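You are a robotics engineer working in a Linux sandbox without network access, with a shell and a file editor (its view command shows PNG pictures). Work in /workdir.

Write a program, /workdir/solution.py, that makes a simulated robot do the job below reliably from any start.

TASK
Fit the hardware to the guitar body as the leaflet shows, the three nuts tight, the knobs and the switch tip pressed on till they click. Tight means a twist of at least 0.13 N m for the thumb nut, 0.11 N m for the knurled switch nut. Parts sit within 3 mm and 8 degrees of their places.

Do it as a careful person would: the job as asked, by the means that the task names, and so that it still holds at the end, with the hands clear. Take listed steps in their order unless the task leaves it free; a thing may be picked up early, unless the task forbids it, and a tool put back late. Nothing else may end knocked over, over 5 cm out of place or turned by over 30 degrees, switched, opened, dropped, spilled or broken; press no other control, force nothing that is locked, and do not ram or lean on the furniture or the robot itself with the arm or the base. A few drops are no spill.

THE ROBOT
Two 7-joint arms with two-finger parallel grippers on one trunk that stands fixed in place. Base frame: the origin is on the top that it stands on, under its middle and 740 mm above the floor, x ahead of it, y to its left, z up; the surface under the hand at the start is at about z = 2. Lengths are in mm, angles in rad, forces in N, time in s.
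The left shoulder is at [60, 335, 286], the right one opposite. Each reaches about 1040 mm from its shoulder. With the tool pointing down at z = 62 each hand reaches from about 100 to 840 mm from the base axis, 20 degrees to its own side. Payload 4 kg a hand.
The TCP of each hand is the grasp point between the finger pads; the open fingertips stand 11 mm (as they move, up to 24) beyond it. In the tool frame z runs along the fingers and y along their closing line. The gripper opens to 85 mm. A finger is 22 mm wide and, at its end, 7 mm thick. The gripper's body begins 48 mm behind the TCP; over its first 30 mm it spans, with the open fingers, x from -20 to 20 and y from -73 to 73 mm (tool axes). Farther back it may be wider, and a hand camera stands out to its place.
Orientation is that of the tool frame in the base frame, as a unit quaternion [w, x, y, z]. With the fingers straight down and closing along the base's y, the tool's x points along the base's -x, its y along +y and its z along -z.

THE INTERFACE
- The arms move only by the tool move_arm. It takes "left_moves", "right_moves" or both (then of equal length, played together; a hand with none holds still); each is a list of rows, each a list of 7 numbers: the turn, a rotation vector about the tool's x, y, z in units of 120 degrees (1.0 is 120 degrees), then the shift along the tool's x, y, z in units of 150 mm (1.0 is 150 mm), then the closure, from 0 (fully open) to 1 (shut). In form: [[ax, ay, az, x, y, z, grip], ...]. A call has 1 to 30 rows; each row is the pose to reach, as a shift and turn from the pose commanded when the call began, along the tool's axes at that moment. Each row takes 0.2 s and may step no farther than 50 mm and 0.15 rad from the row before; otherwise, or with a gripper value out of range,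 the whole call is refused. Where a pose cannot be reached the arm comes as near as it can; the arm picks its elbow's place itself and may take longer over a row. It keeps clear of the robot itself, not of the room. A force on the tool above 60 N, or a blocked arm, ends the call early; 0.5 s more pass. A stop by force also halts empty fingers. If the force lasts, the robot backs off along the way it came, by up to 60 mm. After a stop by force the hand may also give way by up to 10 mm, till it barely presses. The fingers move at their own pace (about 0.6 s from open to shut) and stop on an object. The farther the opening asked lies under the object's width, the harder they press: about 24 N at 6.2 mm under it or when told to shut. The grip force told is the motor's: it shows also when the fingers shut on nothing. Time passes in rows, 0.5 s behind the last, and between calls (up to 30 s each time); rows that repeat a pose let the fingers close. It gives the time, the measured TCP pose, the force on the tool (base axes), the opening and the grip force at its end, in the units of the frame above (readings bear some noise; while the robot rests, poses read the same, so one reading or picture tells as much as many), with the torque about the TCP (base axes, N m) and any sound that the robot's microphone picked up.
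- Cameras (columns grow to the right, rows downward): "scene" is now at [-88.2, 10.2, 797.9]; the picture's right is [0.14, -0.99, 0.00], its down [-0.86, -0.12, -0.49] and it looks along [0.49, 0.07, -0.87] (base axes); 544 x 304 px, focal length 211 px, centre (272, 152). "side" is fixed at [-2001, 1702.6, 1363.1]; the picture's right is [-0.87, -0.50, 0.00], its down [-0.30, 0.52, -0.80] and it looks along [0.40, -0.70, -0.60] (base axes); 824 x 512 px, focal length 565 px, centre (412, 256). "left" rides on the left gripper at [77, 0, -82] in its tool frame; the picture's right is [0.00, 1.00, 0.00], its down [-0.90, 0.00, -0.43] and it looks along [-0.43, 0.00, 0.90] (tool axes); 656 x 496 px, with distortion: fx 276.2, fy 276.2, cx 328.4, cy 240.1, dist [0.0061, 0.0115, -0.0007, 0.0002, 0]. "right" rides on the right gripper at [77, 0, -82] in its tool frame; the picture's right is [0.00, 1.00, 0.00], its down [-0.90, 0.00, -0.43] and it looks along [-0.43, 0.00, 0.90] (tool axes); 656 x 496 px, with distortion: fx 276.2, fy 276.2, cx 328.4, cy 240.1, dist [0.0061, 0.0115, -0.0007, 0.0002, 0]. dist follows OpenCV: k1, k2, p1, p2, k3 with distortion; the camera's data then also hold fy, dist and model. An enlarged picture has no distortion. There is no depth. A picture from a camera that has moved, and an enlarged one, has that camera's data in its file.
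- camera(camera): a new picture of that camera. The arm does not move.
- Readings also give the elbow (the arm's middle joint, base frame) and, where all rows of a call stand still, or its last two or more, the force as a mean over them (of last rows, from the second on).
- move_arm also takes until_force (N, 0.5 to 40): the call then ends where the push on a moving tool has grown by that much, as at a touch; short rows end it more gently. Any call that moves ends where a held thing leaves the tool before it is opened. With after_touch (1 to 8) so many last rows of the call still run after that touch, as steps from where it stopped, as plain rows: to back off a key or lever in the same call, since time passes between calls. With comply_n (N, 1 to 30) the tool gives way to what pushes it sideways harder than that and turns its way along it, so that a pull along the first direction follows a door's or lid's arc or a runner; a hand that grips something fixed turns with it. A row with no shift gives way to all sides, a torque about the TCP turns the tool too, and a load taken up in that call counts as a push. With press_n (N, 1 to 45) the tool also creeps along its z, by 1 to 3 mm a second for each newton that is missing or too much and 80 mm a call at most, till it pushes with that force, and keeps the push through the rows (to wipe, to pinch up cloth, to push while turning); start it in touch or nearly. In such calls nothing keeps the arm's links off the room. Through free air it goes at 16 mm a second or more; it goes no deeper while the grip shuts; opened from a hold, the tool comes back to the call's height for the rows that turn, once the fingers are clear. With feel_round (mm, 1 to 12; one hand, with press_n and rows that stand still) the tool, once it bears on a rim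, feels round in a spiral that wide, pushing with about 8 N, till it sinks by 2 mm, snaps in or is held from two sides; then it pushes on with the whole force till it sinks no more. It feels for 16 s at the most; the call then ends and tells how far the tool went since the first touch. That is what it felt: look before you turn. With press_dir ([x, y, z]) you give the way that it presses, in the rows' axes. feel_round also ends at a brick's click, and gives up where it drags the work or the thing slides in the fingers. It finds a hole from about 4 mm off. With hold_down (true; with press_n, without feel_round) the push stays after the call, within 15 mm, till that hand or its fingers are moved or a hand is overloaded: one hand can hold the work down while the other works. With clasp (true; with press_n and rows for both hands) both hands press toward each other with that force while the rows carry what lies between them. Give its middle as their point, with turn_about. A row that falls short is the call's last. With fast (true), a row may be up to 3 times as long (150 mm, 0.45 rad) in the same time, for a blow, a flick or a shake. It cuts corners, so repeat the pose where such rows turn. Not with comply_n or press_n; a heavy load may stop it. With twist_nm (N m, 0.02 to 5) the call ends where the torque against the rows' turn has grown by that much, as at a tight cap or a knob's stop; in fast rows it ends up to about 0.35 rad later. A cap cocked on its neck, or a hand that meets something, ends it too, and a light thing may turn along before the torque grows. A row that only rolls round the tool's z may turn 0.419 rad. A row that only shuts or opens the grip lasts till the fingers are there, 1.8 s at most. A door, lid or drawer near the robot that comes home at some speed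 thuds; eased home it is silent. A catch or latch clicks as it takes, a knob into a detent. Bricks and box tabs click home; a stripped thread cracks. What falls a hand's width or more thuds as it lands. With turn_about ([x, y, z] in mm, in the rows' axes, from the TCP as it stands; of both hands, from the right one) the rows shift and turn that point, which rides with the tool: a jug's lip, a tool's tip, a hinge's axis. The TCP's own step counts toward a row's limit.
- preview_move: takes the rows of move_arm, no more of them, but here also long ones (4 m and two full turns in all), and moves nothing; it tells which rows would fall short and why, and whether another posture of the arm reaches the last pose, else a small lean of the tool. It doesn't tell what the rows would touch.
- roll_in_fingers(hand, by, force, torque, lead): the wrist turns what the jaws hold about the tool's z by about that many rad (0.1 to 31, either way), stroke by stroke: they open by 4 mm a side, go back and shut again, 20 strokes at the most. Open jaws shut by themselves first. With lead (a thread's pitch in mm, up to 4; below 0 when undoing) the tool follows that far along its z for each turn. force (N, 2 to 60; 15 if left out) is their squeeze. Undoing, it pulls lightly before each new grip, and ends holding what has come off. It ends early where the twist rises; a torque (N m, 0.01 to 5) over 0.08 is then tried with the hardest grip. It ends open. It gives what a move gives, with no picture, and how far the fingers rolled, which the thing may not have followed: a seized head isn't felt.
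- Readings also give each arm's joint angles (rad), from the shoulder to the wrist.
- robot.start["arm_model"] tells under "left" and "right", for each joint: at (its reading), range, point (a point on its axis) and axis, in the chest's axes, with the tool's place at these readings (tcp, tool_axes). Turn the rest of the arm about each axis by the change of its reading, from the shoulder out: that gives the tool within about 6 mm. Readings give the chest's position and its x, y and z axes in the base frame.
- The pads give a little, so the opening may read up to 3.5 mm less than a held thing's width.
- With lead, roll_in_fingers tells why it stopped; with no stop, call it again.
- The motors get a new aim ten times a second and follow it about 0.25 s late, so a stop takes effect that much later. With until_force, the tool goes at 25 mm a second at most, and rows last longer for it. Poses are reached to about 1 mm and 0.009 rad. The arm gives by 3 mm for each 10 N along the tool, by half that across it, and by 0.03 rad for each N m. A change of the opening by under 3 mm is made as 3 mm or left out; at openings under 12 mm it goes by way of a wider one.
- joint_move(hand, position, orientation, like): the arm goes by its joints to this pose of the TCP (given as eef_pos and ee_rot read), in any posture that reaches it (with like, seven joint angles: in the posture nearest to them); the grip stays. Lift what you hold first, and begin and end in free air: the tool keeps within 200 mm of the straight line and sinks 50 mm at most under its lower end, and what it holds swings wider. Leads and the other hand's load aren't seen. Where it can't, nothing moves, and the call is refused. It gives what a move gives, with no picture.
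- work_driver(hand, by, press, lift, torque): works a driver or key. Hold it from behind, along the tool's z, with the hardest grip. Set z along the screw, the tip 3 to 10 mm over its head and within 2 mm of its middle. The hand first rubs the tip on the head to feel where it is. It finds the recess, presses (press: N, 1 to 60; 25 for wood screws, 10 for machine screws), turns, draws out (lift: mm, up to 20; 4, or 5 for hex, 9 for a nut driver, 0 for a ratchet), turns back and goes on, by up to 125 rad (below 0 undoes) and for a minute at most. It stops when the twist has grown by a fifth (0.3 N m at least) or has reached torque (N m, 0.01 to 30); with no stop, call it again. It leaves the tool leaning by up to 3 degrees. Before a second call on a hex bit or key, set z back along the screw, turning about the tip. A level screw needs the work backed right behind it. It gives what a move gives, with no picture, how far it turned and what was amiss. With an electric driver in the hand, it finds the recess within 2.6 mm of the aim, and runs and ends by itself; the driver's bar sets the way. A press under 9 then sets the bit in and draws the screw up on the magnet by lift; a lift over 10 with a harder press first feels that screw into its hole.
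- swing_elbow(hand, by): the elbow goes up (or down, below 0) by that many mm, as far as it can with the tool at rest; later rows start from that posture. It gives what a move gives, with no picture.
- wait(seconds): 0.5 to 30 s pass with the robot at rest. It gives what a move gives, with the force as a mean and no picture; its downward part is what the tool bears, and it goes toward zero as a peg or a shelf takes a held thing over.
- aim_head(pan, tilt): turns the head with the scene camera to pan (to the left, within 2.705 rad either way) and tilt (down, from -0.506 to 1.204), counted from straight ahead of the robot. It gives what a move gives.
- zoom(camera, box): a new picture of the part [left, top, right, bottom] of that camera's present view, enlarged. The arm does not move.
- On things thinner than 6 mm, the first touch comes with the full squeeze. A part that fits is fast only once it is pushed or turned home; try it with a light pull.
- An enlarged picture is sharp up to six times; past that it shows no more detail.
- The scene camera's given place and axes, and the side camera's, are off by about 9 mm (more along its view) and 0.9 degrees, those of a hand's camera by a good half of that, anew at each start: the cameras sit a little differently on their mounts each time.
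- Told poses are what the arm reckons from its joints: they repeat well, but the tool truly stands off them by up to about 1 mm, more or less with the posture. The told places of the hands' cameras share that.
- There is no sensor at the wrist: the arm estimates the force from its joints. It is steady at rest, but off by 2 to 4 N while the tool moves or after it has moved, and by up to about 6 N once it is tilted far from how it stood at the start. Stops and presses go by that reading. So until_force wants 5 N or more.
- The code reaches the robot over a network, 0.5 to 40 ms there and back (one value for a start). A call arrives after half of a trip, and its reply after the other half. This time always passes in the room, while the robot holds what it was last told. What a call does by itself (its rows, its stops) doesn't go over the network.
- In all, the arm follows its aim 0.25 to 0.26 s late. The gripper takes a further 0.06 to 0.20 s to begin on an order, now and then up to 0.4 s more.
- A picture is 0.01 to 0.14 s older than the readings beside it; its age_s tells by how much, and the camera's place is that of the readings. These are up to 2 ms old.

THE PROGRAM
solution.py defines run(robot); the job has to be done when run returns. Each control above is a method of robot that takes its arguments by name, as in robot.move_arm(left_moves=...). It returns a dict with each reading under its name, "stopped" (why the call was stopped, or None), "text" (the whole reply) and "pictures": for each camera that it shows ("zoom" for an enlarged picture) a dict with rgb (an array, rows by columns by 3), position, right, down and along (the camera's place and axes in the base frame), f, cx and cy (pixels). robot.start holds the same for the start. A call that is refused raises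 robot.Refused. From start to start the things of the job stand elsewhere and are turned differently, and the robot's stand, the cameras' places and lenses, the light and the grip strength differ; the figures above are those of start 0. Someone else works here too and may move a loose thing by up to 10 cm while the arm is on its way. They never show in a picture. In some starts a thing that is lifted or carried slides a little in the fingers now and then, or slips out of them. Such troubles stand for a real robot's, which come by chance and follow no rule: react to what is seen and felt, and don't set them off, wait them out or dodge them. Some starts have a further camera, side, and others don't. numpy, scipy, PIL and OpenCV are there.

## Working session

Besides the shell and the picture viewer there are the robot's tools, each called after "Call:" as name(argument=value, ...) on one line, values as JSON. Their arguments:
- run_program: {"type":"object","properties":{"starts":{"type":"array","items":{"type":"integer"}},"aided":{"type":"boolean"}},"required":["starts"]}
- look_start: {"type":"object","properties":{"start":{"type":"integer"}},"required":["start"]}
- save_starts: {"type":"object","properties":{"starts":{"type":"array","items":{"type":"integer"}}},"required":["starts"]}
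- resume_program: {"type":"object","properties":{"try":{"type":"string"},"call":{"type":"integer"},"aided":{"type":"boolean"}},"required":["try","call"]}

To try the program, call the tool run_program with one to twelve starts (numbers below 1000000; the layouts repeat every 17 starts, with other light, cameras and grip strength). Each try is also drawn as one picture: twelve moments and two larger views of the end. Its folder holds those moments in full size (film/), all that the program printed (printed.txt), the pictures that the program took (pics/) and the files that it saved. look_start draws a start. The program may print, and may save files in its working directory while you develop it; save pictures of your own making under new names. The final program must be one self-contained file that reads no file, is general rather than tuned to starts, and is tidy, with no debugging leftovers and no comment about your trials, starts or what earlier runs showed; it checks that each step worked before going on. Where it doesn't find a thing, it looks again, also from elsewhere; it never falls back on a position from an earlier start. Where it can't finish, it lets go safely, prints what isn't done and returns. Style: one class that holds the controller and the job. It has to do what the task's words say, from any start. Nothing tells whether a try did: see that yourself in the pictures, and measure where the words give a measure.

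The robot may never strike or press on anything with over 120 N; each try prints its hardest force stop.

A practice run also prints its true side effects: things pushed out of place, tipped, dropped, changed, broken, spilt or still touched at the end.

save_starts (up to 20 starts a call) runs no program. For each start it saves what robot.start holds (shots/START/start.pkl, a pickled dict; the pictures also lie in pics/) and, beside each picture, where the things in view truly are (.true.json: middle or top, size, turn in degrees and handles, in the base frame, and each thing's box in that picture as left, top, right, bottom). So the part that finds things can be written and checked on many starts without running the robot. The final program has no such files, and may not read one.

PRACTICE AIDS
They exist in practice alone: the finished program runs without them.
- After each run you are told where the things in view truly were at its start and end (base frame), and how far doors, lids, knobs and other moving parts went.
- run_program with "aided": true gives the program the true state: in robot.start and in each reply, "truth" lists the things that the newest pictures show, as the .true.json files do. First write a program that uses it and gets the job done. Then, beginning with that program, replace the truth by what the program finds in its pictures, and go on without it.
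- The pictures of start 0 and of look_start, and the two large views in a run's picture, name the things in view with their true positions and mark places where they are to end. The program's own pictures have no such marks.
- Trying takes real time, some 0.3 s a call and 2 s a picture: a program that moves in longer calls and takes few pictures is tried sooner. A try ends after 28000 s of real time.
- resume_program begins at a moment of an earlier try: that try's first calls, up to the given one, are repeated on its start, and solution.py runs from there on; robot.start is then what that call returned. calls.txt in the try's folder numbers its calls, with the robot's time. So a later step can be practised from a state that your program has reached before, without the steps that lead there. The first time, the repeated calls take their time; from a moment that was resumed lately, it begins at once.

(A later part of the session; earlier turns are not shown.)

```bash
cd /workdir/dev; cat src/80_job.py src/30_init.py
```

```text
    # -------------------------------------------------------------- handling

    def drag(self, part):
        """Draws a hemmed-in part into the open under the shut fingertips, and measures it there."""
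        self.forget(part)
        hand, pose, shift = self.dragging(part)
        self.travel(hand, shifted(pose, 35 * UP), 0)
        self.line(hand, shifted(pose, -1.5 * UP), step=2.5, until_force=5.0)
        start = self.aim[hand]
        self.bear_down(hand, TOUCH_FORCE, [start] * 4 + self.steps([start, shifted(start, shift)], 2.5))
        self.let_go(hand, 0)
        self.recover(carry(part.pose, part.kind.middle) + shift, part.kind)

    def pick(self, plan):
        """Takes a loose part, once a last look has shown that it is still there."""
        hand, part, kind = plan.hand, plan.part, plan.part.kind
        out, grip = way_out(plan.pose), np.linalg.inv(part.pose) @ plan.pose
        self.travel(hand, shifted(plan.pose, (kind.size[2] + 28) * out), FULL_OPENING)
        view = self.look(hand, carry(part.pose, kind.middle), kind.radius + 12)
        seen = refit([view], kind, part.pose, [2, 2, 0.4, 0.01, 0.01, 1e-3 if kind.round else 0.03], [2.5, 1.5, 0.8, 0.4])
        if seen.share < PERHAPS:
            self.forget(part)
            raise RuntimeError("it is no longer where it was")
        goal = seen.pose @ grip
        self.line(hand, shifted(goal, (kind.size[2] + 12) * out), plan.width + 2 * plan.gap, rest=3)
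        if not self.line(hand, goal, step=4, rest=1, until_force=TOUCH_FORCE):
            if (self.aim[hand][:3, 3] - goal[:3, 3]) @ out > 2.5:
                self.line(hand, shifted(self.aim[hand], 45 * out))
                self.forget(part)
                raise RuntimeError("the fingers met something on the way to it")
            self.line(hand, shifted(self.aim[hand], 0.7 * out))
        grip = np.linalg.inv(seen.pose) @ self.aim[hand]
        self.set_fingers(hand, 0)
        self.forget(part)
        if not -4.5 < self.opening(hand) - plan.width < 1.5:
            self.let_go(hand, plan.width + 2 * plan.gap)
            raise RuntimeError("the fingers did not close on it as they should")
        self.held[hand] = SimpleNamespace(kind=kind, grip=grip, width=plan.width, down=-goal[2, :3], fits=plan.direct)
        if not self.line(hand, shifted(self.aim[hand], 14 * UP), step=4, until_force=LIFTING_FORCE):
            self.let_go(hand, plan.width + 2 * plan.gap)
            raise RuntimeError("it does not come free")
        self.last_seen = None
        self.line(hand, shifted(self.aim[hand], 36 * unit(out + UP)), step=10)

    def let_go(self, hand, opening):
        """Opens the fingers and draws them back."""
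        self.held[hand] = None
        self.set_fingers(hand, opening)
        self.line(hand, shifted(self.aim[hand], 40 * way_out(self.aim[hand])), step=8, rest=3)

    def recover(self, point, kind):
        """Measures a part that was let go near a point; if it isn't there, it will be sought round about."""
        self.last_seen = point
        part = self.examine(point, kind, 20)
        if part:
            self.last_seen = None
        return part

    def check_grip(self, hand):
        """Measures how the part lies between the pads."""
        part = self.held[hand]
        kind, pose = part.kind, np.linalg.inv(part.grip)
        view = self.look(hand, carry(self.reading(hand) @ pose, kind.middle), kind.radius + 12)
        view.eye = self.mount[hand]
        seen = find_in_fingers(view, kind, pose, np.array([part.down, -view.tool[2, :3]]))
        if seen.share < PERHAPS:
            part.fits = False
            raise RuntimeError("it does not lie in the fingers as it should")
        part.grip = np.linalg.inv(seen.pose)

    def set_down(self, hand, step):
        """Sets the held part down on a free spot, as nearly upright as its grip allows, and measures it there."""
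        part = self.held[hand]
        cost, goal = self.resting(hand, step, part.width, part.grip, self.free_spots(part.kind))
        if not np.isfinite(cost):
            raise RuntimeError("there is no spot to set it down on")
        self.travel(hand, shifted(goal, 25 * UP))
        self.line(hand, shifted(goal, -0.5 * UP), step=2.5, rest=1, until_force=TOUCH_FORCE)
        point = carry(self.aim[hand] @ np.linalg.inv(part.grip), part.kind.middle)
        self.detours += 1
        self.let_go(hand, part.width + 2 * RELEASE_GAP + 4)
        self.recover(point, part.kind)

    def locate_place(self, hand, step):
        """The body's pose as this hand sees it at the place of a step."""
        centre, radius = step.home[:3, 3] * [1, 1, 0], step.kind.radius + 3
        views = self.stereo(carry(self.body, centre + 8 * UP), radius + 14, [hand])
        edges = body_edges(self.done, centre, radius)
        body = fit(views, self.body, edges, centre, [1.5, 1.5, 0.7, 1e-4, 1e-4, 1e-4 if step.kind.round else 0.004],
                   [2, 1.2, 0.7, 0.4, 0.3])
        if np.divide(*edge_support(views, body, edges)) < 0.25:
            views = self.views_of(carry(self.body, [20, 0, 0]), 280, 420, [UP], [hand])
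            self.body = self.match_body(views, self.distances(self.body[:3, 3]) < 160, 4)
            self.measure_body(views, [hand])
            return self.body
        return body

    def upright_grip(self, hand, step):
        """The grip to reckon with: a nut is taken to be in line with the tool if it nearly is."""
        part = self.held[hand]
        pose = np.linalg.inv(part.grip)
        if step.twist and angle_between(pose[:3, 2], -UP) < 0.1:
            middle = carry(pose, part.kind.middle)
            pose = frame(turn(swing(pose[:3, 2], -UP)), middle) @ shifted(pose, -middle)
        return np.linalg.inv(pose)

    def seat_of(self, hand, step, body):
        """The tool's pose with the held part home, and how far above it the fingers have to stay."""
        grip = self.upright_grip(hand, step)
        cost, spin, lift = self.fitting(hand, step, self.held[hand].width, grip[None])
        if not np.isfinite(cost[0]):
            self.held[hand].fits = False
            raise RuntimeError("it cannot be fitted from this grip")
        return body @ step.home @ spin[0] @ grip, lift[0]

    def insert(self, hand, step):
        """Sets the held part on its place; all but a nut is let go there."""
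        body = self.locate_place(hand, step)
        self.travel(hand, shifted(self.seat_of(hand, step, body)[0], (step.depth + 20) * UP))
        self.check_grip(hand)
        seat, lift = self.seat_of(hand, step, body)
        self.travel(hand, shifted(seat, (step.depth + 12) * UP))
        self.clicked = False
        self.line(hand, shifted(seat, (lift - 0.5) * UP), step=2, rest=2, until_force=TOUCH_FORCE)
        if self.aim[hand][2, 3] - seat[2, 3] > max(step.depth - 3, lift + 1.5):
            self.bear_down(hand, SEATING_FORCE, [self.aim[hand]] * 6, feel_round=3)
        self.placed = SimpleNamespace(hand=hand, home=body @ step.home, seat=seat, rise=0.0, tries=0, fast=True,
                                      opening=self.held[hand].width + 2 * RELEASE_GAP)
        if not step.twist:
            self.let_go(hand, self.placed.opening)

    def bear_down(self, hand, force, poses, **options):
        """Runs through the poses while pushing straight down with a force, then eases off."""
        if self.play(hand, poses, press_n=force, press_dir=(-self.aim[hand][2, :3]).tolist(), **options):
            pose = self.reading(hand)
            self.aim[hand] = shifted(pose, -ARM_GIVE * force * UP)
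            self.line(hand, pose)

    def screw_down(self, step, placed):
        """Rolls a nut down its thread till it is tight; fingers that have let it go first come round it again."""
        hand = placed.hand
        if not self.held[hand]:
            self.travel(hand, shifted(placed.seat, (step.depth + 25) * UP), placed.opening)
            self.line(hand, shifted(placed.seat, placed.rise * UP), step=2, rest=2, until_force=TOUCH_FORCE)
        self.held[hand] = None
        for _ in range(5):
            self.state = self.robot.roll_in_fingers(hand=hand, by=25.0, force=15.0, torque=step.twist, lead=THREAD_PITCH)
            if self.state["stopped"]:
                break
        placed.fast = "rose to the torque" in (self.state["stopped"] or "")
        self.aim[hand] = self.reading(hand)
        self.let_go(hand, placed.opening)

    def press_home(self, step, placed):
        """Presses on the top of a part with the shut fingertips, to make it click."""
        hand = placed.hand
        poses = placed.home @ POST.spins @ frame(TOOL_DOWN, (step.kind.size[2] + fingertip(0)) * UP)
        cost = self.strain(hand, poses) + np.linalg.norm(rotvec(poses[:, :3, :3] @ self.aim[hand][:3, :3].T), axis=1)
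        seat = poses[np.argmin(cost + 10 * (self.clearance(poses, 0, 0) < -1))]
        self.travel(hand, shifted(seat, (step.depth + 14) * UP), 0)
        self.line(hand, shifted(seat, -16 * UP), step=1.5, until_force=CLICK_FORCE + 4 * placed.tries)
        self.line(hand, shifted(seat, 45 * UP), step=10, rest=3)
        placed.fast = self.clicked

    def inspect(self, step, placed):
        """The sighting of a part that stands in line with its place, if it does; else it is a loose part again."""
        kind, home = step.kind, placed.home

        def in_line(part):
            miss = np.linalg.inv(home) @ part.pose
            return (part.kind is kind and part.share > PROBABLY and np.hypot(*miss[:2, 3]) < 2 and miss[2, 2] > 0.995
                    and (kind.round or abs(miss[0, 1]) < 0.08))

        views = self.stereo(carry(home, kind.middle), kind.radius + 14, [placed.hand])
        seen = likeliest([refit(views, kind, shifted(home, rise * UP), [1, 1, 3, 0.05, 0.05, 0.02], [2, 1.2, 0.7, 0.4])
                          for rise in np.arange(0, step.depth + 3, 3)])
        if not in_line(seen):
            seen = self.recover(home[:3, 3], kind)
        return seen if seen and in_line(seen) else None

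    # --------------------------------------------------------------- the job

    def fetch(self, step):
        """Brings a loose part one move nearer to its place."""
        if not any(self.held.values()):
            plan = self.plan(step)
            if not plan:
                return self.drag(max(self.loose_parts(step.kind), key=lambda part: part.share))
            self.pick(plan)
        hand = next(hand for hand in HANDS if self.held[hand])
        return self.insert(hand, step) if self.held[hand].fits else self.set_down(hand, step)

    def attempt(self, step):
        """Goes on with a step from the state that it is in; tells whether the part is fitted now."""
        if not self.placed:
            self.fetch(step)
        placed = self.placed
        if not placed:
            return False
        if step.twist:
            self.screw_down(step, placed)
        elif step.clicks:
            self.press_home(step, placed)
        seen, self.placed = self.inspect(step, placed), None
        if not seen:
            raise RuntimeError("it does not sit on its place")
        placed.rise, placed.tries = seen.pose[2, 3] - placed.home[2, 3], placed.tries + 1
        self.loose = [part for part in self.loose if part is not seen]
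        if abs(placed.rise) < 2.2 and (placed.fast or placed.tries == 3):
            self.unsure += [] if placed.fast else [step.kind.name]
            return True
        if (step.twist or step.clicks) and placed.tries < 3:
            self.placed = placed
        else:
            self.note(seen)
        raise RuntimeError("it is not home yet")

    def persist(self, name, action):
        """Repeats an action till it tells that it is done; tells whether that came about."""
        self.setbacks = self.detours = 0
        for _ in range(ATTEMPTS):
            try:
                if action():
                    return True
            except (RuntimeError, self.robot.Refused) as trouble:
                print(f"{name}: {trouble}")
                self.setbacks += 1
        return False

    def prepare(self):
        for hand in HANDS:
            if self.mount[hand] is CAMERA_MOUNT:
                self.calibrate(hand)
        self.find_bench()
        return True

    def withdraw(self):
        """Sets down what a hand still holds, and takes both hands away from the work."""
        for hand in sorted(HANDS, key=lambda hand: not self.held[hand]):
            if self.held[hand]:
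                self.set_down(hand, STEPS[len(self.done)])
        for hand in HANDS:
            self.park(hand)
        return True

    def run(self):
        if self.persist("the bench", self.prepare):
            for step in STEPS:
                if not self.persist(step.kind.name, lambda: self.attempt(step)):
                    break
                self.done.append(step)
                self.draw_heights()
        self.persist("the hands", self.withdraw)
        undone = [step.kind.name for step in STEPS[len(self.done):]]
        print("Not fitted: " + ", ".join(undone) if undone else "All parts are fitted.")
        if self.unsure:
            print("In place, but not known to be tight or to have clicked: " + ", ".join(self.unsure))


def run(robot):
    GuitarFitter(robot).run()
class GuitarFitter:
    """The controller of the two arms and the job that they do.

    A step that goes wrong raises RuntimeError, and is then begun again from what the cameras show.
    """

    def __init__(self, robot):
        self.robot = robot
        self.state = robot.start
        self.random = np.random.default_rng(0)
        chest = np.array(robot.start["chest position"])
        axes = {hand: np.array(robot.start["arm_model"][hand]["point"]) for hand in HANDS}
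        self.shoulder = {hand: chest + [*axes[hand][0, :2], axes[hand][1, 2]] for hand in HANDS}
        self.bias = {hand: np.zeros(3) for hand in HANDS}
        self.aim = {hand: self.reading(hand) for hand in HANDS}
        self.mount = dict.fromkeys(HANDS, CAMERA_MOUNT)
        self.closure = dict.fromkeys(HANDS, 0.0)
        self.held = dict.fromkeys(HANDS)
        self.parked = dict.fromkeys(HANDS, False)

        self.places = map_places()
        self.body = self.leaflet = self.last_seen = self.placed = None
        self.boards, self.loose, self.done, self.unsure, self.bumps = [], [], [], [], []
        self.work_area = self.marked = np.zeros(MAP_SHAPE, bool)
        self.clutter = np.select([self.places[..., 0] > 720, self.places[..., 0] > 450], [2000, 280], 120)
        self.setbacks, self.detours, self.clicked = 0, 0, False
        self.draw_heights()
```

```bash
cd /workdir/dev; cat src/40_arm.py src/29b_pose.py
```

```text
    # ------------------------------------------------------------------ arms

    def reading(self, hand):
        """The pose of the tool, as last read."""
        w, x, y, z = self.state[hand + "_ee_rot"]
        rotation = Rotation.from_quat([x, y, z, w]).as_matrix()
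        return frame(rotation, np.array(self.state[hand + "_eef_pos"]) + self.bias[hand])

    def opening(self, hand):
        return self.state[hand + "_grip_width"]

    def rows(self, hand, poses, turns=rotvec):
        """The argument by which the robot is told a series of poses."""
        steps = np.linalg.inv(self.aim[hand]) @ np.array(poses)
        rows = np.c_[turns(steps) / np.radians(120), steps[:, :3, 3] / 150, np.full(len(steps), self.closure[hand])]
        return {hand + "_moves": rows.tolist()}

    def play(self, hand, poses, opening=None, **options):
        """Runs the tool through the poses; tells whether nothing stopped it."""
        if opening is not None:
            self.closure[hand] = float(np.clip(1 - opening / FULL_OPENING, 0, 1))
        for first in range(0, len(poses), 30):
            chunk = poses[first:first + 30]
            self.state = self.robot.move_arm(**self.rows(hand, chunk), **options)
            self.aim[hand] = self.reading(hand) if self.state["stopped"] else chunk[-1]
            self.clicked |= "snap" in self.state.get("heard", "")
            self.check_hold(hand)
            if self.state["stopped"]:
                return False
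        return True

    def check_hold(self, hand):
        part = self.held[hand]
        if part and self.opening(hand) < max(part.width - 5, 1):
            self.last_seen = self.reading(hand)[:3, 3]
            self.let_go(hand, part.width + 2 * RELEASE_GAP)
            raise RuntimeError("it slipped out of the fingers")

    def line(self, hand, goal, opening=None, step=20.0, rest=0, **options):
        """Moves the tool straight to a pose and lets it rest there for some rows."""
        poses = self.steps([self.aim[hand], goal], step) + [goal] * rest
        return self.play(hand, poses, opening, **options)

    def set_fingers(self, hand, opening):
        self.play(hand, [self.aim[hand]] * 2, opening)

    def settle(self, hand):
        """Lets the arm come to rest in free air, where its pose equals its aim."""
        self.state = self.robot.wait(seconds=1.2)
        self.aim[hand] = self.reading(hand)

    @staticmethod
    def steps(corners, step, angle=0.13):
        """Poses along straight lines through the corners, short enough for rows."""
        poses = []
        for start, goal in zip(corners, corners[1:]):
            shift = goal[:3, 3] - start[:3, 3]
            spin = rotvec(goal[:3, :3] @ start[:3, :3].T)
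            count = int(np.ceil(max(np.linalg.norm(shift) / step, np.linalg.norm(spin) / angle, 1e-3)))
            share = np.arange(1, count + 1)[:, None] / count
            poses += list(frame(turn(share * spin) @ start[:3, :3], start[:3, 3] + share * shift))
        return poses

    def wrist(self, hand, poses):
        """The wrist's place, counted from the shoulder."""
        return poses[..., :3, 3] - WRIST_TO_TCP * poses[..., :3, 2] - self.shoulder[hand]

    def posture(self, hand, poses):
        """With the elbow up: the wrist's distance from the shoulder, and the angle at which the upper arm rises."""
        wrist = self.wrist(hand, poses)
        span = np.linalg.norm(wrist, axis=-1)
        cosine = (UPPER_ARM ** 2 + span ** 2 - FOREARM ** 2) / (2 * UPPER_ARM * span)
        return span, np.arcsin(wrist[..., 2] / span) + np.arccos(np.clip(cosine, -1, 1))

    def strain(self, hand, poses):
        """How awkward tool poses are for an arm; inf if out of reach."""
        wrist, (span, rise) = self.wrist(hand, poses), self.posture(hand, poses)
        outward = unit(wrist * [1, 1, 0])
        forearm = unit(wrist - UPPER_ARM * (np.cos(rise)[..., None] * outward + np.sin(rise)[..., None] * UP))
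        side = np.cross(UP, outward)
        along, aside, under = (np.sum(poses[..., :3, 2] * axis, -1)
                               for axis in (forearm, side, np.cross(side, forearm)))
        bend = np.arccos(np.clip(along, -1, 1))
        twist = np.arctan(aside / np.where(np.abs(under) < 1e-6, 1e-6, under))
        hinge = np.cos(twist)[..., None] * side - np.sin(twist)[..., None] * np.cross(side, forearm)
        roll = np.abs(np.arctan2(np.sum(poses[..., :3, 0] * hinge, -1), -np.sum(poses[..., :3, 1] * hinge, -1)))
        bearing = np.abs(np.arctan2(wrist[..., 1], wrist[..., 0]))
        cost = (np.maximum(0, 330 - span) / 50) ** 2 + (np.maximum(0, span - 640) / 50) ** 2
        cost += 0.1 * roll + (np.maximum(0, roll - 2.2) / 0.5) ** 2 + (np.maximum(0, bend - 1.6) / 0.3) ** 2
        cost += twist ** 2 + (np.maximum(0, 0.4 - bend) / 0.25) ** 2 + (np.maximum(0, bearing - 1.5) / 0.4) ** 2
        cost += (np.maximum(0, rise - 1.3) / 0.15) ** 2
        feasible = (span > REACH[0]) & (span < REACH[1]) & (rise < STEEPEST_ARM) & (bend < 1.95) & (roll < 3.0)
        return np.where(feasible & (bearing < 2.2), cost, np.inf)

    def polar(self, hand, pose):
        """A pose as bearing and radius of the wrist, height of the TCP, lean and roll."""
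        wrist = self.wrist(hand, pose)
        bearing = np.arctan2(wrist[1], wrist[0])
        axes = turn(-bearing * UP) @ pose[:3, :3]
        lean = swing(-UP, axes[:, 2])
        across = turn(-lean) @ axes[:, 0]
        return np.array([bearing, np.hypot(*wrist[:2]), pose[2, 3], *lean[:2], np.arctan2(across[1], across[0])])

    def from_polar(self, hand, polar):
        """The reverse of polar; the tool leans about its TCP where the wrist would be out of reach."""
        bearing, radius, height, *lean, roll = polar
        axes = turn(bearing * UP) @ turn([*lean, 0]) @ turn(roll * UP) @ TOOL_DOWN
        outward = np.array([np.cos(bearing), np.sin(bearing), 0])
        place = self.shoulder[hand] + radius * outward + WRIST_TO_TCP * axes[:, 2]
        extra = np.array(sorted(np.arange(-0.6, 0.61, 0.02), key=abs))
        poses = frame(turn(extra[:, None] * np.cross(UP, outward)) @ axes, [*place[:2], height])
        span, rise = self.posture(hand, poses)
        return poses[np.argmin(np.abs(span - np.clip(span, REACH[0] - 4, REACH[1] + 4))
                               + 100 * np.maximum(0, rise - STEEPEST_ARM - 0.02))]

    def routes(self, hand, goal):
        """Ways to a pose, the shortest first: straight if it is near, else up, round the shoulder and down."""
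        start, end = self.polar(hand, self.aim[hand]), self.polar(hand, goal)
        wound = self.state[hand + "_joint angles"][6] * (-1 if hand == "left" else 1)
        start[5] = wound + wrap(start[5] - wound)
        if np.abs((end - start) / [0.3, 120, 150, 0.3, 0.3, 1]).max() < 1:
            yield [goal]
        for radius, level in product((np.inf, 450), (0, 130, 170, 220, 280, 350)):
            corners = np.array([start, start, end, end])
            corners[1:3, 1:3] = np.clip(corners[1:3, 1:3], [0, level], [radius, np.inf])
            yield [self.from_polar(hand, a + (b - a) * share) for a, b in zip(corners, corners[1:])
                   for share in np.linspace(0, 1, 1 + int(np.ceil(np.abs((b - a) / ROUTE_STEP).max())))[1:]] + [goal]

    def shortfall(self, hand, poses):
        """By how much a route fails to keep its distance from things; toward its ends it may come nearer."""
        path = np.array([self.aim[hand], *self.steps([self.aim[hand]] + poses, 10.0)])
        room = self.headroom(hand, path)
        needed = np.minimum(*(room[tip] - 1 + 0.3 * np.linalg.norm(path[:, :3, 3] - path[tip, :3, 3], axis=1)
                              for tip in (0, -1)))
        return (np.minimum(needed, ROUTE_ROOM) - room).max()

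    def route(self, hand, goal):
        """Rows along the first way to a pose that is clear, or else along the clearest."""
        tried = []
        for corners in self.routes(hand, goal):
            poses = self.steps([self.aim[hand]] + corners, 40.0)
            tried.append((self.shortfall(hand, poses), poses))
            if tried[-1][0] <= 0:
                break
        return min(tried, key=lambda pair: pair[0])[1]

    def passable(self, hand, poses):
        """Tells whether a route meets nothing, and asks the robot whether the arm can follow it."""
        some = poses[::-int(np.ceil(len(poses) / 30))][::-1]
        return (self.shortfall(hand, poses) < ROUTE_ROOM + 5
                and "fall short" not in self.robot.preview_move(**self.rows(hand, some, winding))["text"])

    def swivel(self, hand):
        """How far the elbow has wandered from its place above the forearm."""
        return abs(self.state[hand + "_joint angles"][2])

    def arrived(self, hand, goal):
        miss = np.linalg.inv(goal) @ self.reading(hand)
        return np.linalg.norm(miss[:3, 3]) < 3 and np.linalg.norm(rotvec(miss)) < 0.025

    def fly(self, hand, goal, opening=None):
        """Tries to take the tool through free air to a pose, with the other hand out of the way."""
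        other = HANDS[1 - HANDS.index(hand)]
        if not self.parked[other]:
            self.park(other)
        poses = self.route(hand, goal)
        if (self.swivel(hand) > 1 and len(poses) > 6 and not self.held[hand]) or not self.passable(hand, poses):
            self.unwind(hand, np.clip(self.polar(hand, goal)[0], -PARKING_BEARING, PARKING_BEARING))
            self.parked[hand], poses = False, self.route(hand, goal)
            if not self.passable(hand, poses):
                return False
        self.parked[hand] = False
        for _ in range(2):
            self.follow(hand, poses + [goal] * 4, opening)
            if self.arrived(hand, goal):
                return True
            self.settle(hand)
            poses = self.route(hand, goal)
        return False

    def follow(self, hand, poses, opening=None):
        if not self.play(hand, poses, opening):
            self.bumps.append(carry(self.aim[hand], finger_points(self.opening(hand), 0)))
            self.line(hand, shifted(self.aim[hand], 40 * UP))
            self.draw_heights()
            raise RuntimeError("the hand met something on its way")

    def travel(self, hand, goal, opening=None):
        if not self.fly(hand, goal, opening):
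            raise RuntimeError("the arm cannot get there")

    def unwind(self, hand, bearing):
        """Takes the hand high up at a bearing from its shoulder, and the arm into its plain posture."""
        pose = self.from_polar(hand, [bearing, 460, 340, 0, 0, 0])
        self.follow(hand, self.route(hand, pose) + [pose] * 3)
        if self.swivel(hand) > 0.35 or not self.arrived(hand, pose):
            x, y, z, w = Rotation.from_matrix(pose[:3, :3]).as_quat()
            with suppress(self.robot.Refused):
                self.robot.joint_move(hand=hand, position=pose[:3, 3].tolist(), orientation=[w, x, y, z],
                                      like=[-bearing if hand == "left" else bearing, 0.38, 0, 1.25, 0, 1.5, 0])
            self.settle(hand)
            self.check_hold(hand)

    def park(self, hand):
        """Takes a hand out to its own side, clear of the other one."""
        self.unwind(hand, PARKING_BEARING if hand == "left" else -PARKING_BEARING)
        self.parked[hand] = True

    # ------------------------------------------------------------- obstacles

    def draw_heights(self, without=None):
        """Draws the height maps of all things but one: a tight one for the fingers, a wide one for the rest."""
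        heights = np.kron(self.clutter.astype(np.float32), np.ones((MAP_CELL, MAP_CELL), np.float32))
        for centre in (*self.shoulder.values(), HEAD_POLE):
            cv2.circle(heights, tuple(int(index) for index in cells(centre)[::-1]), 60, 330, -1)
        for board in self.boards:
            top = area(carry(board, BOARD_CORNERS))
            heights[top] = np.maximum(heights[top], BOARD_SIZE[2])
        things = [carry(part.pose, part.kind.skin) for part in self.loose if part is not without] + self.bumps
        if self.body is not None:
            heights[area(carry(self.body, BODY_OUTLINE * 1.01))] = self.body[2, 3]
            things += [carry(self.body @ step.home, step.kind.skin) for step in self.done]
            things += [carry(self.body @ place, solid.rims[0]) for solid, place in SOCKETS]
        for points in things:
            np.maximum.at(heights, cells(points), points[:, 2].astype(np.float32))
        self.tight, self.wide = (cv2.dilate(heights, np.ones((side, side), np.uint8)) for side in (3, 17))

    @staticmethod
    def height_over(heights, poses, points):
        """The least height of some points of the tool over a height map, for each of its poses."""
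        room = np.empty(len(poses))
        for first in range(0, len(poses), 500):
            chunk = poses[first:first + 500].astype(np.float32)
            placed = np.swapaxes(chunk[:, :3, :3] @ points.T.astype(np.float32) + chunk[:, :3, 3:], 1, 2)
            room[first:first + 500] = (placed[..., 2] - heights[cells(placed)]).min(1)
        return room

    def clearance(self, poses, width, gap):
        """By how much the hand could sink from these poses, its fingers a gap from a part of that width."""
        return np.minimum(self.height_over(self.tight, poses, finger_points(width, gap)) - FINGER_ROOM,
                          self.height_over(self.wide, poses, hand_points(width + 2 * gap)) - HAND_ROOM)

    def headroom(self, hand, poses):
        """The height by which the hand and what it holds clear all things, with room to the sides."""
        part = self.held[hand]
        points = [finger_points(self.opening(hand), 0), hand_points(self.opening(hand))]
        points += [within(part.grip, part.kind.skin[::12])] if part else [finger_points(20, 0)]
        return self.height_over(self.wide, poses, np.vstack(points))

def part_edges(kind):
    return lambda view, pose: edges_seen(kind.solid, within(pose, view.eye[:3, 3]))


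def part_sketch(kind, tolerance):
    """Like part_edges, but rougher and remembered from one search to the next."""
    def edges(view, pose):
        key = tuple(np.rint(9 * unit(within(pose, view.eye[:3, 3]) - kind.middle)))
        if key not in kind.sketches:
            points, steps = edges_seen(kind.solid, 180 * unit(np.array(key)) + kind.middle, tolerance / 2)
            kind.sketches[key] = points[::2], 2 * steps[::2]
        return kind.sketches[key]
    return edges


def attitudes(kind):
    """The ways in which a part may stand, lean or lie."""
    if kind.round:
        angles = [(yaw, tilt, 0) for tilt in range(0, 181, 15)
                  for yaw in np.linspace(0, 360, max(1, round(24 * np.sin(np.radians(tilt)))), endpoint=False)]
    else:
        leans = [(0, 0, 180), (14, 0, 360), (28, 0, 360), (0, 22, 360), (15, 22, 360), (-15, 22, 360)]
        if kind is not PICKUP_RING:
            leans += [(0, 90, 360), (14, 90, 360), (-14, 90, 360), (0, 180, 180), (14, 180, 360)]
        angles = [(yaw, pitch, roll) for pitch, roll, span in leans for yaw in range(0, span, 6)]
    return Rotation.from_euler("ZXY", angles, degrees=True).as_matrix()


def judge(views, kind, pose):
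    """A sighting of a part at a pose: how well the views bear it out."""
    found, whole = edge_support(views, pose, part_edges(kind))
    return SimpleNamespace(kind=kind, pose=pose, merit=found - 0.3 * whole, share=found / (whole + 1e-6))


def likeliest(sightings):
    return max(sightings, key=lambda sighting: sighting.merit)


def refit(views, kind, pose, spread, reaches):
    return judge(views, kind, fit(views, pose, part_edges(kind), kind.middle, spread, reaches))


def find_pose(views, kind, point, floors, doubt):
    """The sighting of a part that rests on one of the floors within the doubt of a point."""
    tolerance = 0.6 + kind.size.max() / 45
    axes = attitudes(kind)
    origins = np.c_[(point - axes @ kind.middle)[:, :2], -(axes[:, 2] @ kind.skin.T).min(1)]
    shifts = grid(*[np.arange(-doubt, doubt + 0.1, tolerance)] * 2, [0])
    reaches, sightings = [1.4 * tolerance, 0.8 * tolerance, 0.5 * tolerance, 0.4], []
    for floor in floors:
        poses = search(views, frame(axes, origins + floor * UP), shifts, part_sketch(kind, tolerance), kind.middle,
                       tolerance)
        unlike = [pose for pose in poses[3:40] if pose[:3, 2] @ poses[0][:3, 2] < 0.5]
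        sightings += [refit(views, kind, pose, [5, 5, 3, 0.2, 0.2, 0.2], reaches) for pose in [*poses[:3], *unlike[:2]]]
    return likeliest(sightings)


def find_in_fingers(view, kind, pose, downs):
    """The sighting of a held part in the tool frame; it can only have slid and turned in the plane of the pads.

    One picture tells little of its distance, so that is chosen to agree with a slide along the given ways down.
    """
    reaches, middle = [1.5, 0.9, 0.5, 0.3, 0.25], carry(pose, kind.middle)
    unmoved = refit([view], kind, pose, [0.6, 0.2, 1.2, 0.01, 0.03, 0.006], reaches)
    ray = unit((middle - view.eye[:3, 3]) * [1, 0, 1])
    angle, depth = grid(np.radians(np.arange(-24, 25, 4)), np.arange(-4, 13, 2.5)).T
    poses = frame(turn(angle[:, None] * [0, 1, 0]), middle + depth[:, None] * ray) @ shifted(pose, -middle)
    shifts = np.arange(-12, 12.1, 0.6)[:, None] * np.cross(ray, [0, 1, 0])
    slid = likeliest([refit([view], kind, guess, [2, 0.2, 4, 0.01, 0.1, 0.006], reaches)
                      for guess in search([view], poses, shifts, part_edges(kind), kind.middle, 0.6)[:4]])
    seen = slid if slid.share > unmoved.share + 0.08 else unmoved
    moved = carry(seen.pose, kind.middle) - middle
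    slide = 2 * max(0, np.linalg.norm(np.cross(moved, ray)) - 0.8)
    weights = np.linalg.solve(0.2 * np.eye(3) + slide ** 2 * downs.T @ downs / len(downs), ray)
    seen.pose = shifted(seen.pose, -ray * (weights @ moved) / (weights @ ray + 0.45))
    return seen


def colour_shares(views, kind, pose):
    """How much of a part's picture is of each colour."""
    shares = []
    for view in views:
        mask = np.zeros(view.rgb.shape[:2], np.uint8)
        pixels, scale = project(view, carry(pose, kind.skin))
        columns, rows = np.clip(np.rint(pixels), 0, np.array(mask.shape[::-1]) - 1).astype(int).T
        mask[rows, columns] = 1
        mask = cv2.morphologyEx(mask, cv2.MORPH_CLOSE, disc(kind.cell * scale.mean() + 1)) > 0
        layers = colours(view)
        shares.append([layers[name][mask].mean() for name in PART_COLOURS])
    return dict(zip(PART_COLOURS, np.mean(shares, 0)))


def body_edges(done, centre, radius):
    """The edges of the sockets and of the fitted parts within a radius of a point of the body."""
    parts = [(step.kind.solid, step.home) for step in done]
    near = [(solid, place) for solid, place in SOCKETS + parts if np.hypot(*(place[:2, 3] - centre[:2])) < radius + 45]
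    known = {}

    def edges(view, pose):
        if id(view) not in known:
            eye, pieces = within(pose, view.eye[:3, 3]), []
            for solid, place in near:
                points, steps = edges_seen(solid, within(place, eye))
                points = carry(place, points)
                keep = (points[:, 2] > -0.1) & (np.hypot(*(points - centre)[:, :2].T) < radius)
                for other, home in near:
                    if home is not place:
                        keep[keep] &= ~hidden(other, within(home, points[keep]), within(home, eye))
                pieces.append((points[keep], steps[keep]))
            known[id(view)] = joined(pieces)
        return known[id(view)]
    return edges


def board_edges(view, pose):
    return edges_seen(BOARD, within(pose, view.eye[:3, 3]))


def outline_points(corners):
    """Points 2 mm apart that fill an outline."""
    points = grid(*(np.arange(low, high, 2.0) for low, high in zip(corners.min(0)[:2], corners.max(0)[:2])), [0])
    return points[area(corners + [400, 0, 0])[cells(points + [400, 0, 0])]]


def rests(kind, width, grips):
    """The best way to set a part down from each grip: its cost, and the tool's pose over the origin of a floor.

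    Upright is best, even from a lean; else the part is laid on its side, a step toward standing it up.
    """
    wristward = -grips[:, :3, 2]
    flank = unit(wristward * [1, 1 if kind.round else 0, 0])
    points = np.vstack([finger_points(width, RELEASE_GAP), hand_points(width + 2 * RELEASE_GAP)])
    spare = np.where(points[:, 2] < -30, HAND_ROOM, FINGER_ROOM) + 0.3
    costs, poses = [], []
    lengthwise = 0 if kind.round else 0.45 * unit(wristward * [1, 1, 0])[:, 1] ** 2
    for up, stage, limit in ((UP, 0, kind.lean + lengthwise), (flank, 9, 0.15), (-UP, 18, 0.15)):
        toward = swing(np.broadcast_to(up, wristward.shape), wristward)
        for share in (0, 0.5, 0.75, 1):
            lean = np.minimum(share * limit, np.linalg.norm(toward, axis=1))
            upward = (turn(unit(toward) * lean[:, None]) @ np.asarray(up)[..., None])[..., 0]
            parts = frame(turn(swing(upward, UP)))
            tools = parts @ grips
            lowest = (parts[:, 2, :3] @ kind.hull.T).min(1)
            drop = np.maximum(0, lowest - (tools[:, 2, :3] @ points.T - spare).min(1) - tools[:, 2, 3])
            cost = stage + 2 * (lean / limit) ** 2 + 0.3 * drop + tilt_of(tools) ** 2
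            costs.append(np.where(drop < 2 + 12 * kind.lean, cost, np.inf))
            poses.append(shifted(tools, (drop - lowest)[:, None] * UP))
    best = np.argmin(costs, 0), np.arange(len(grips))
    return np.array(costs)[best], np.array(poses)[best]
```

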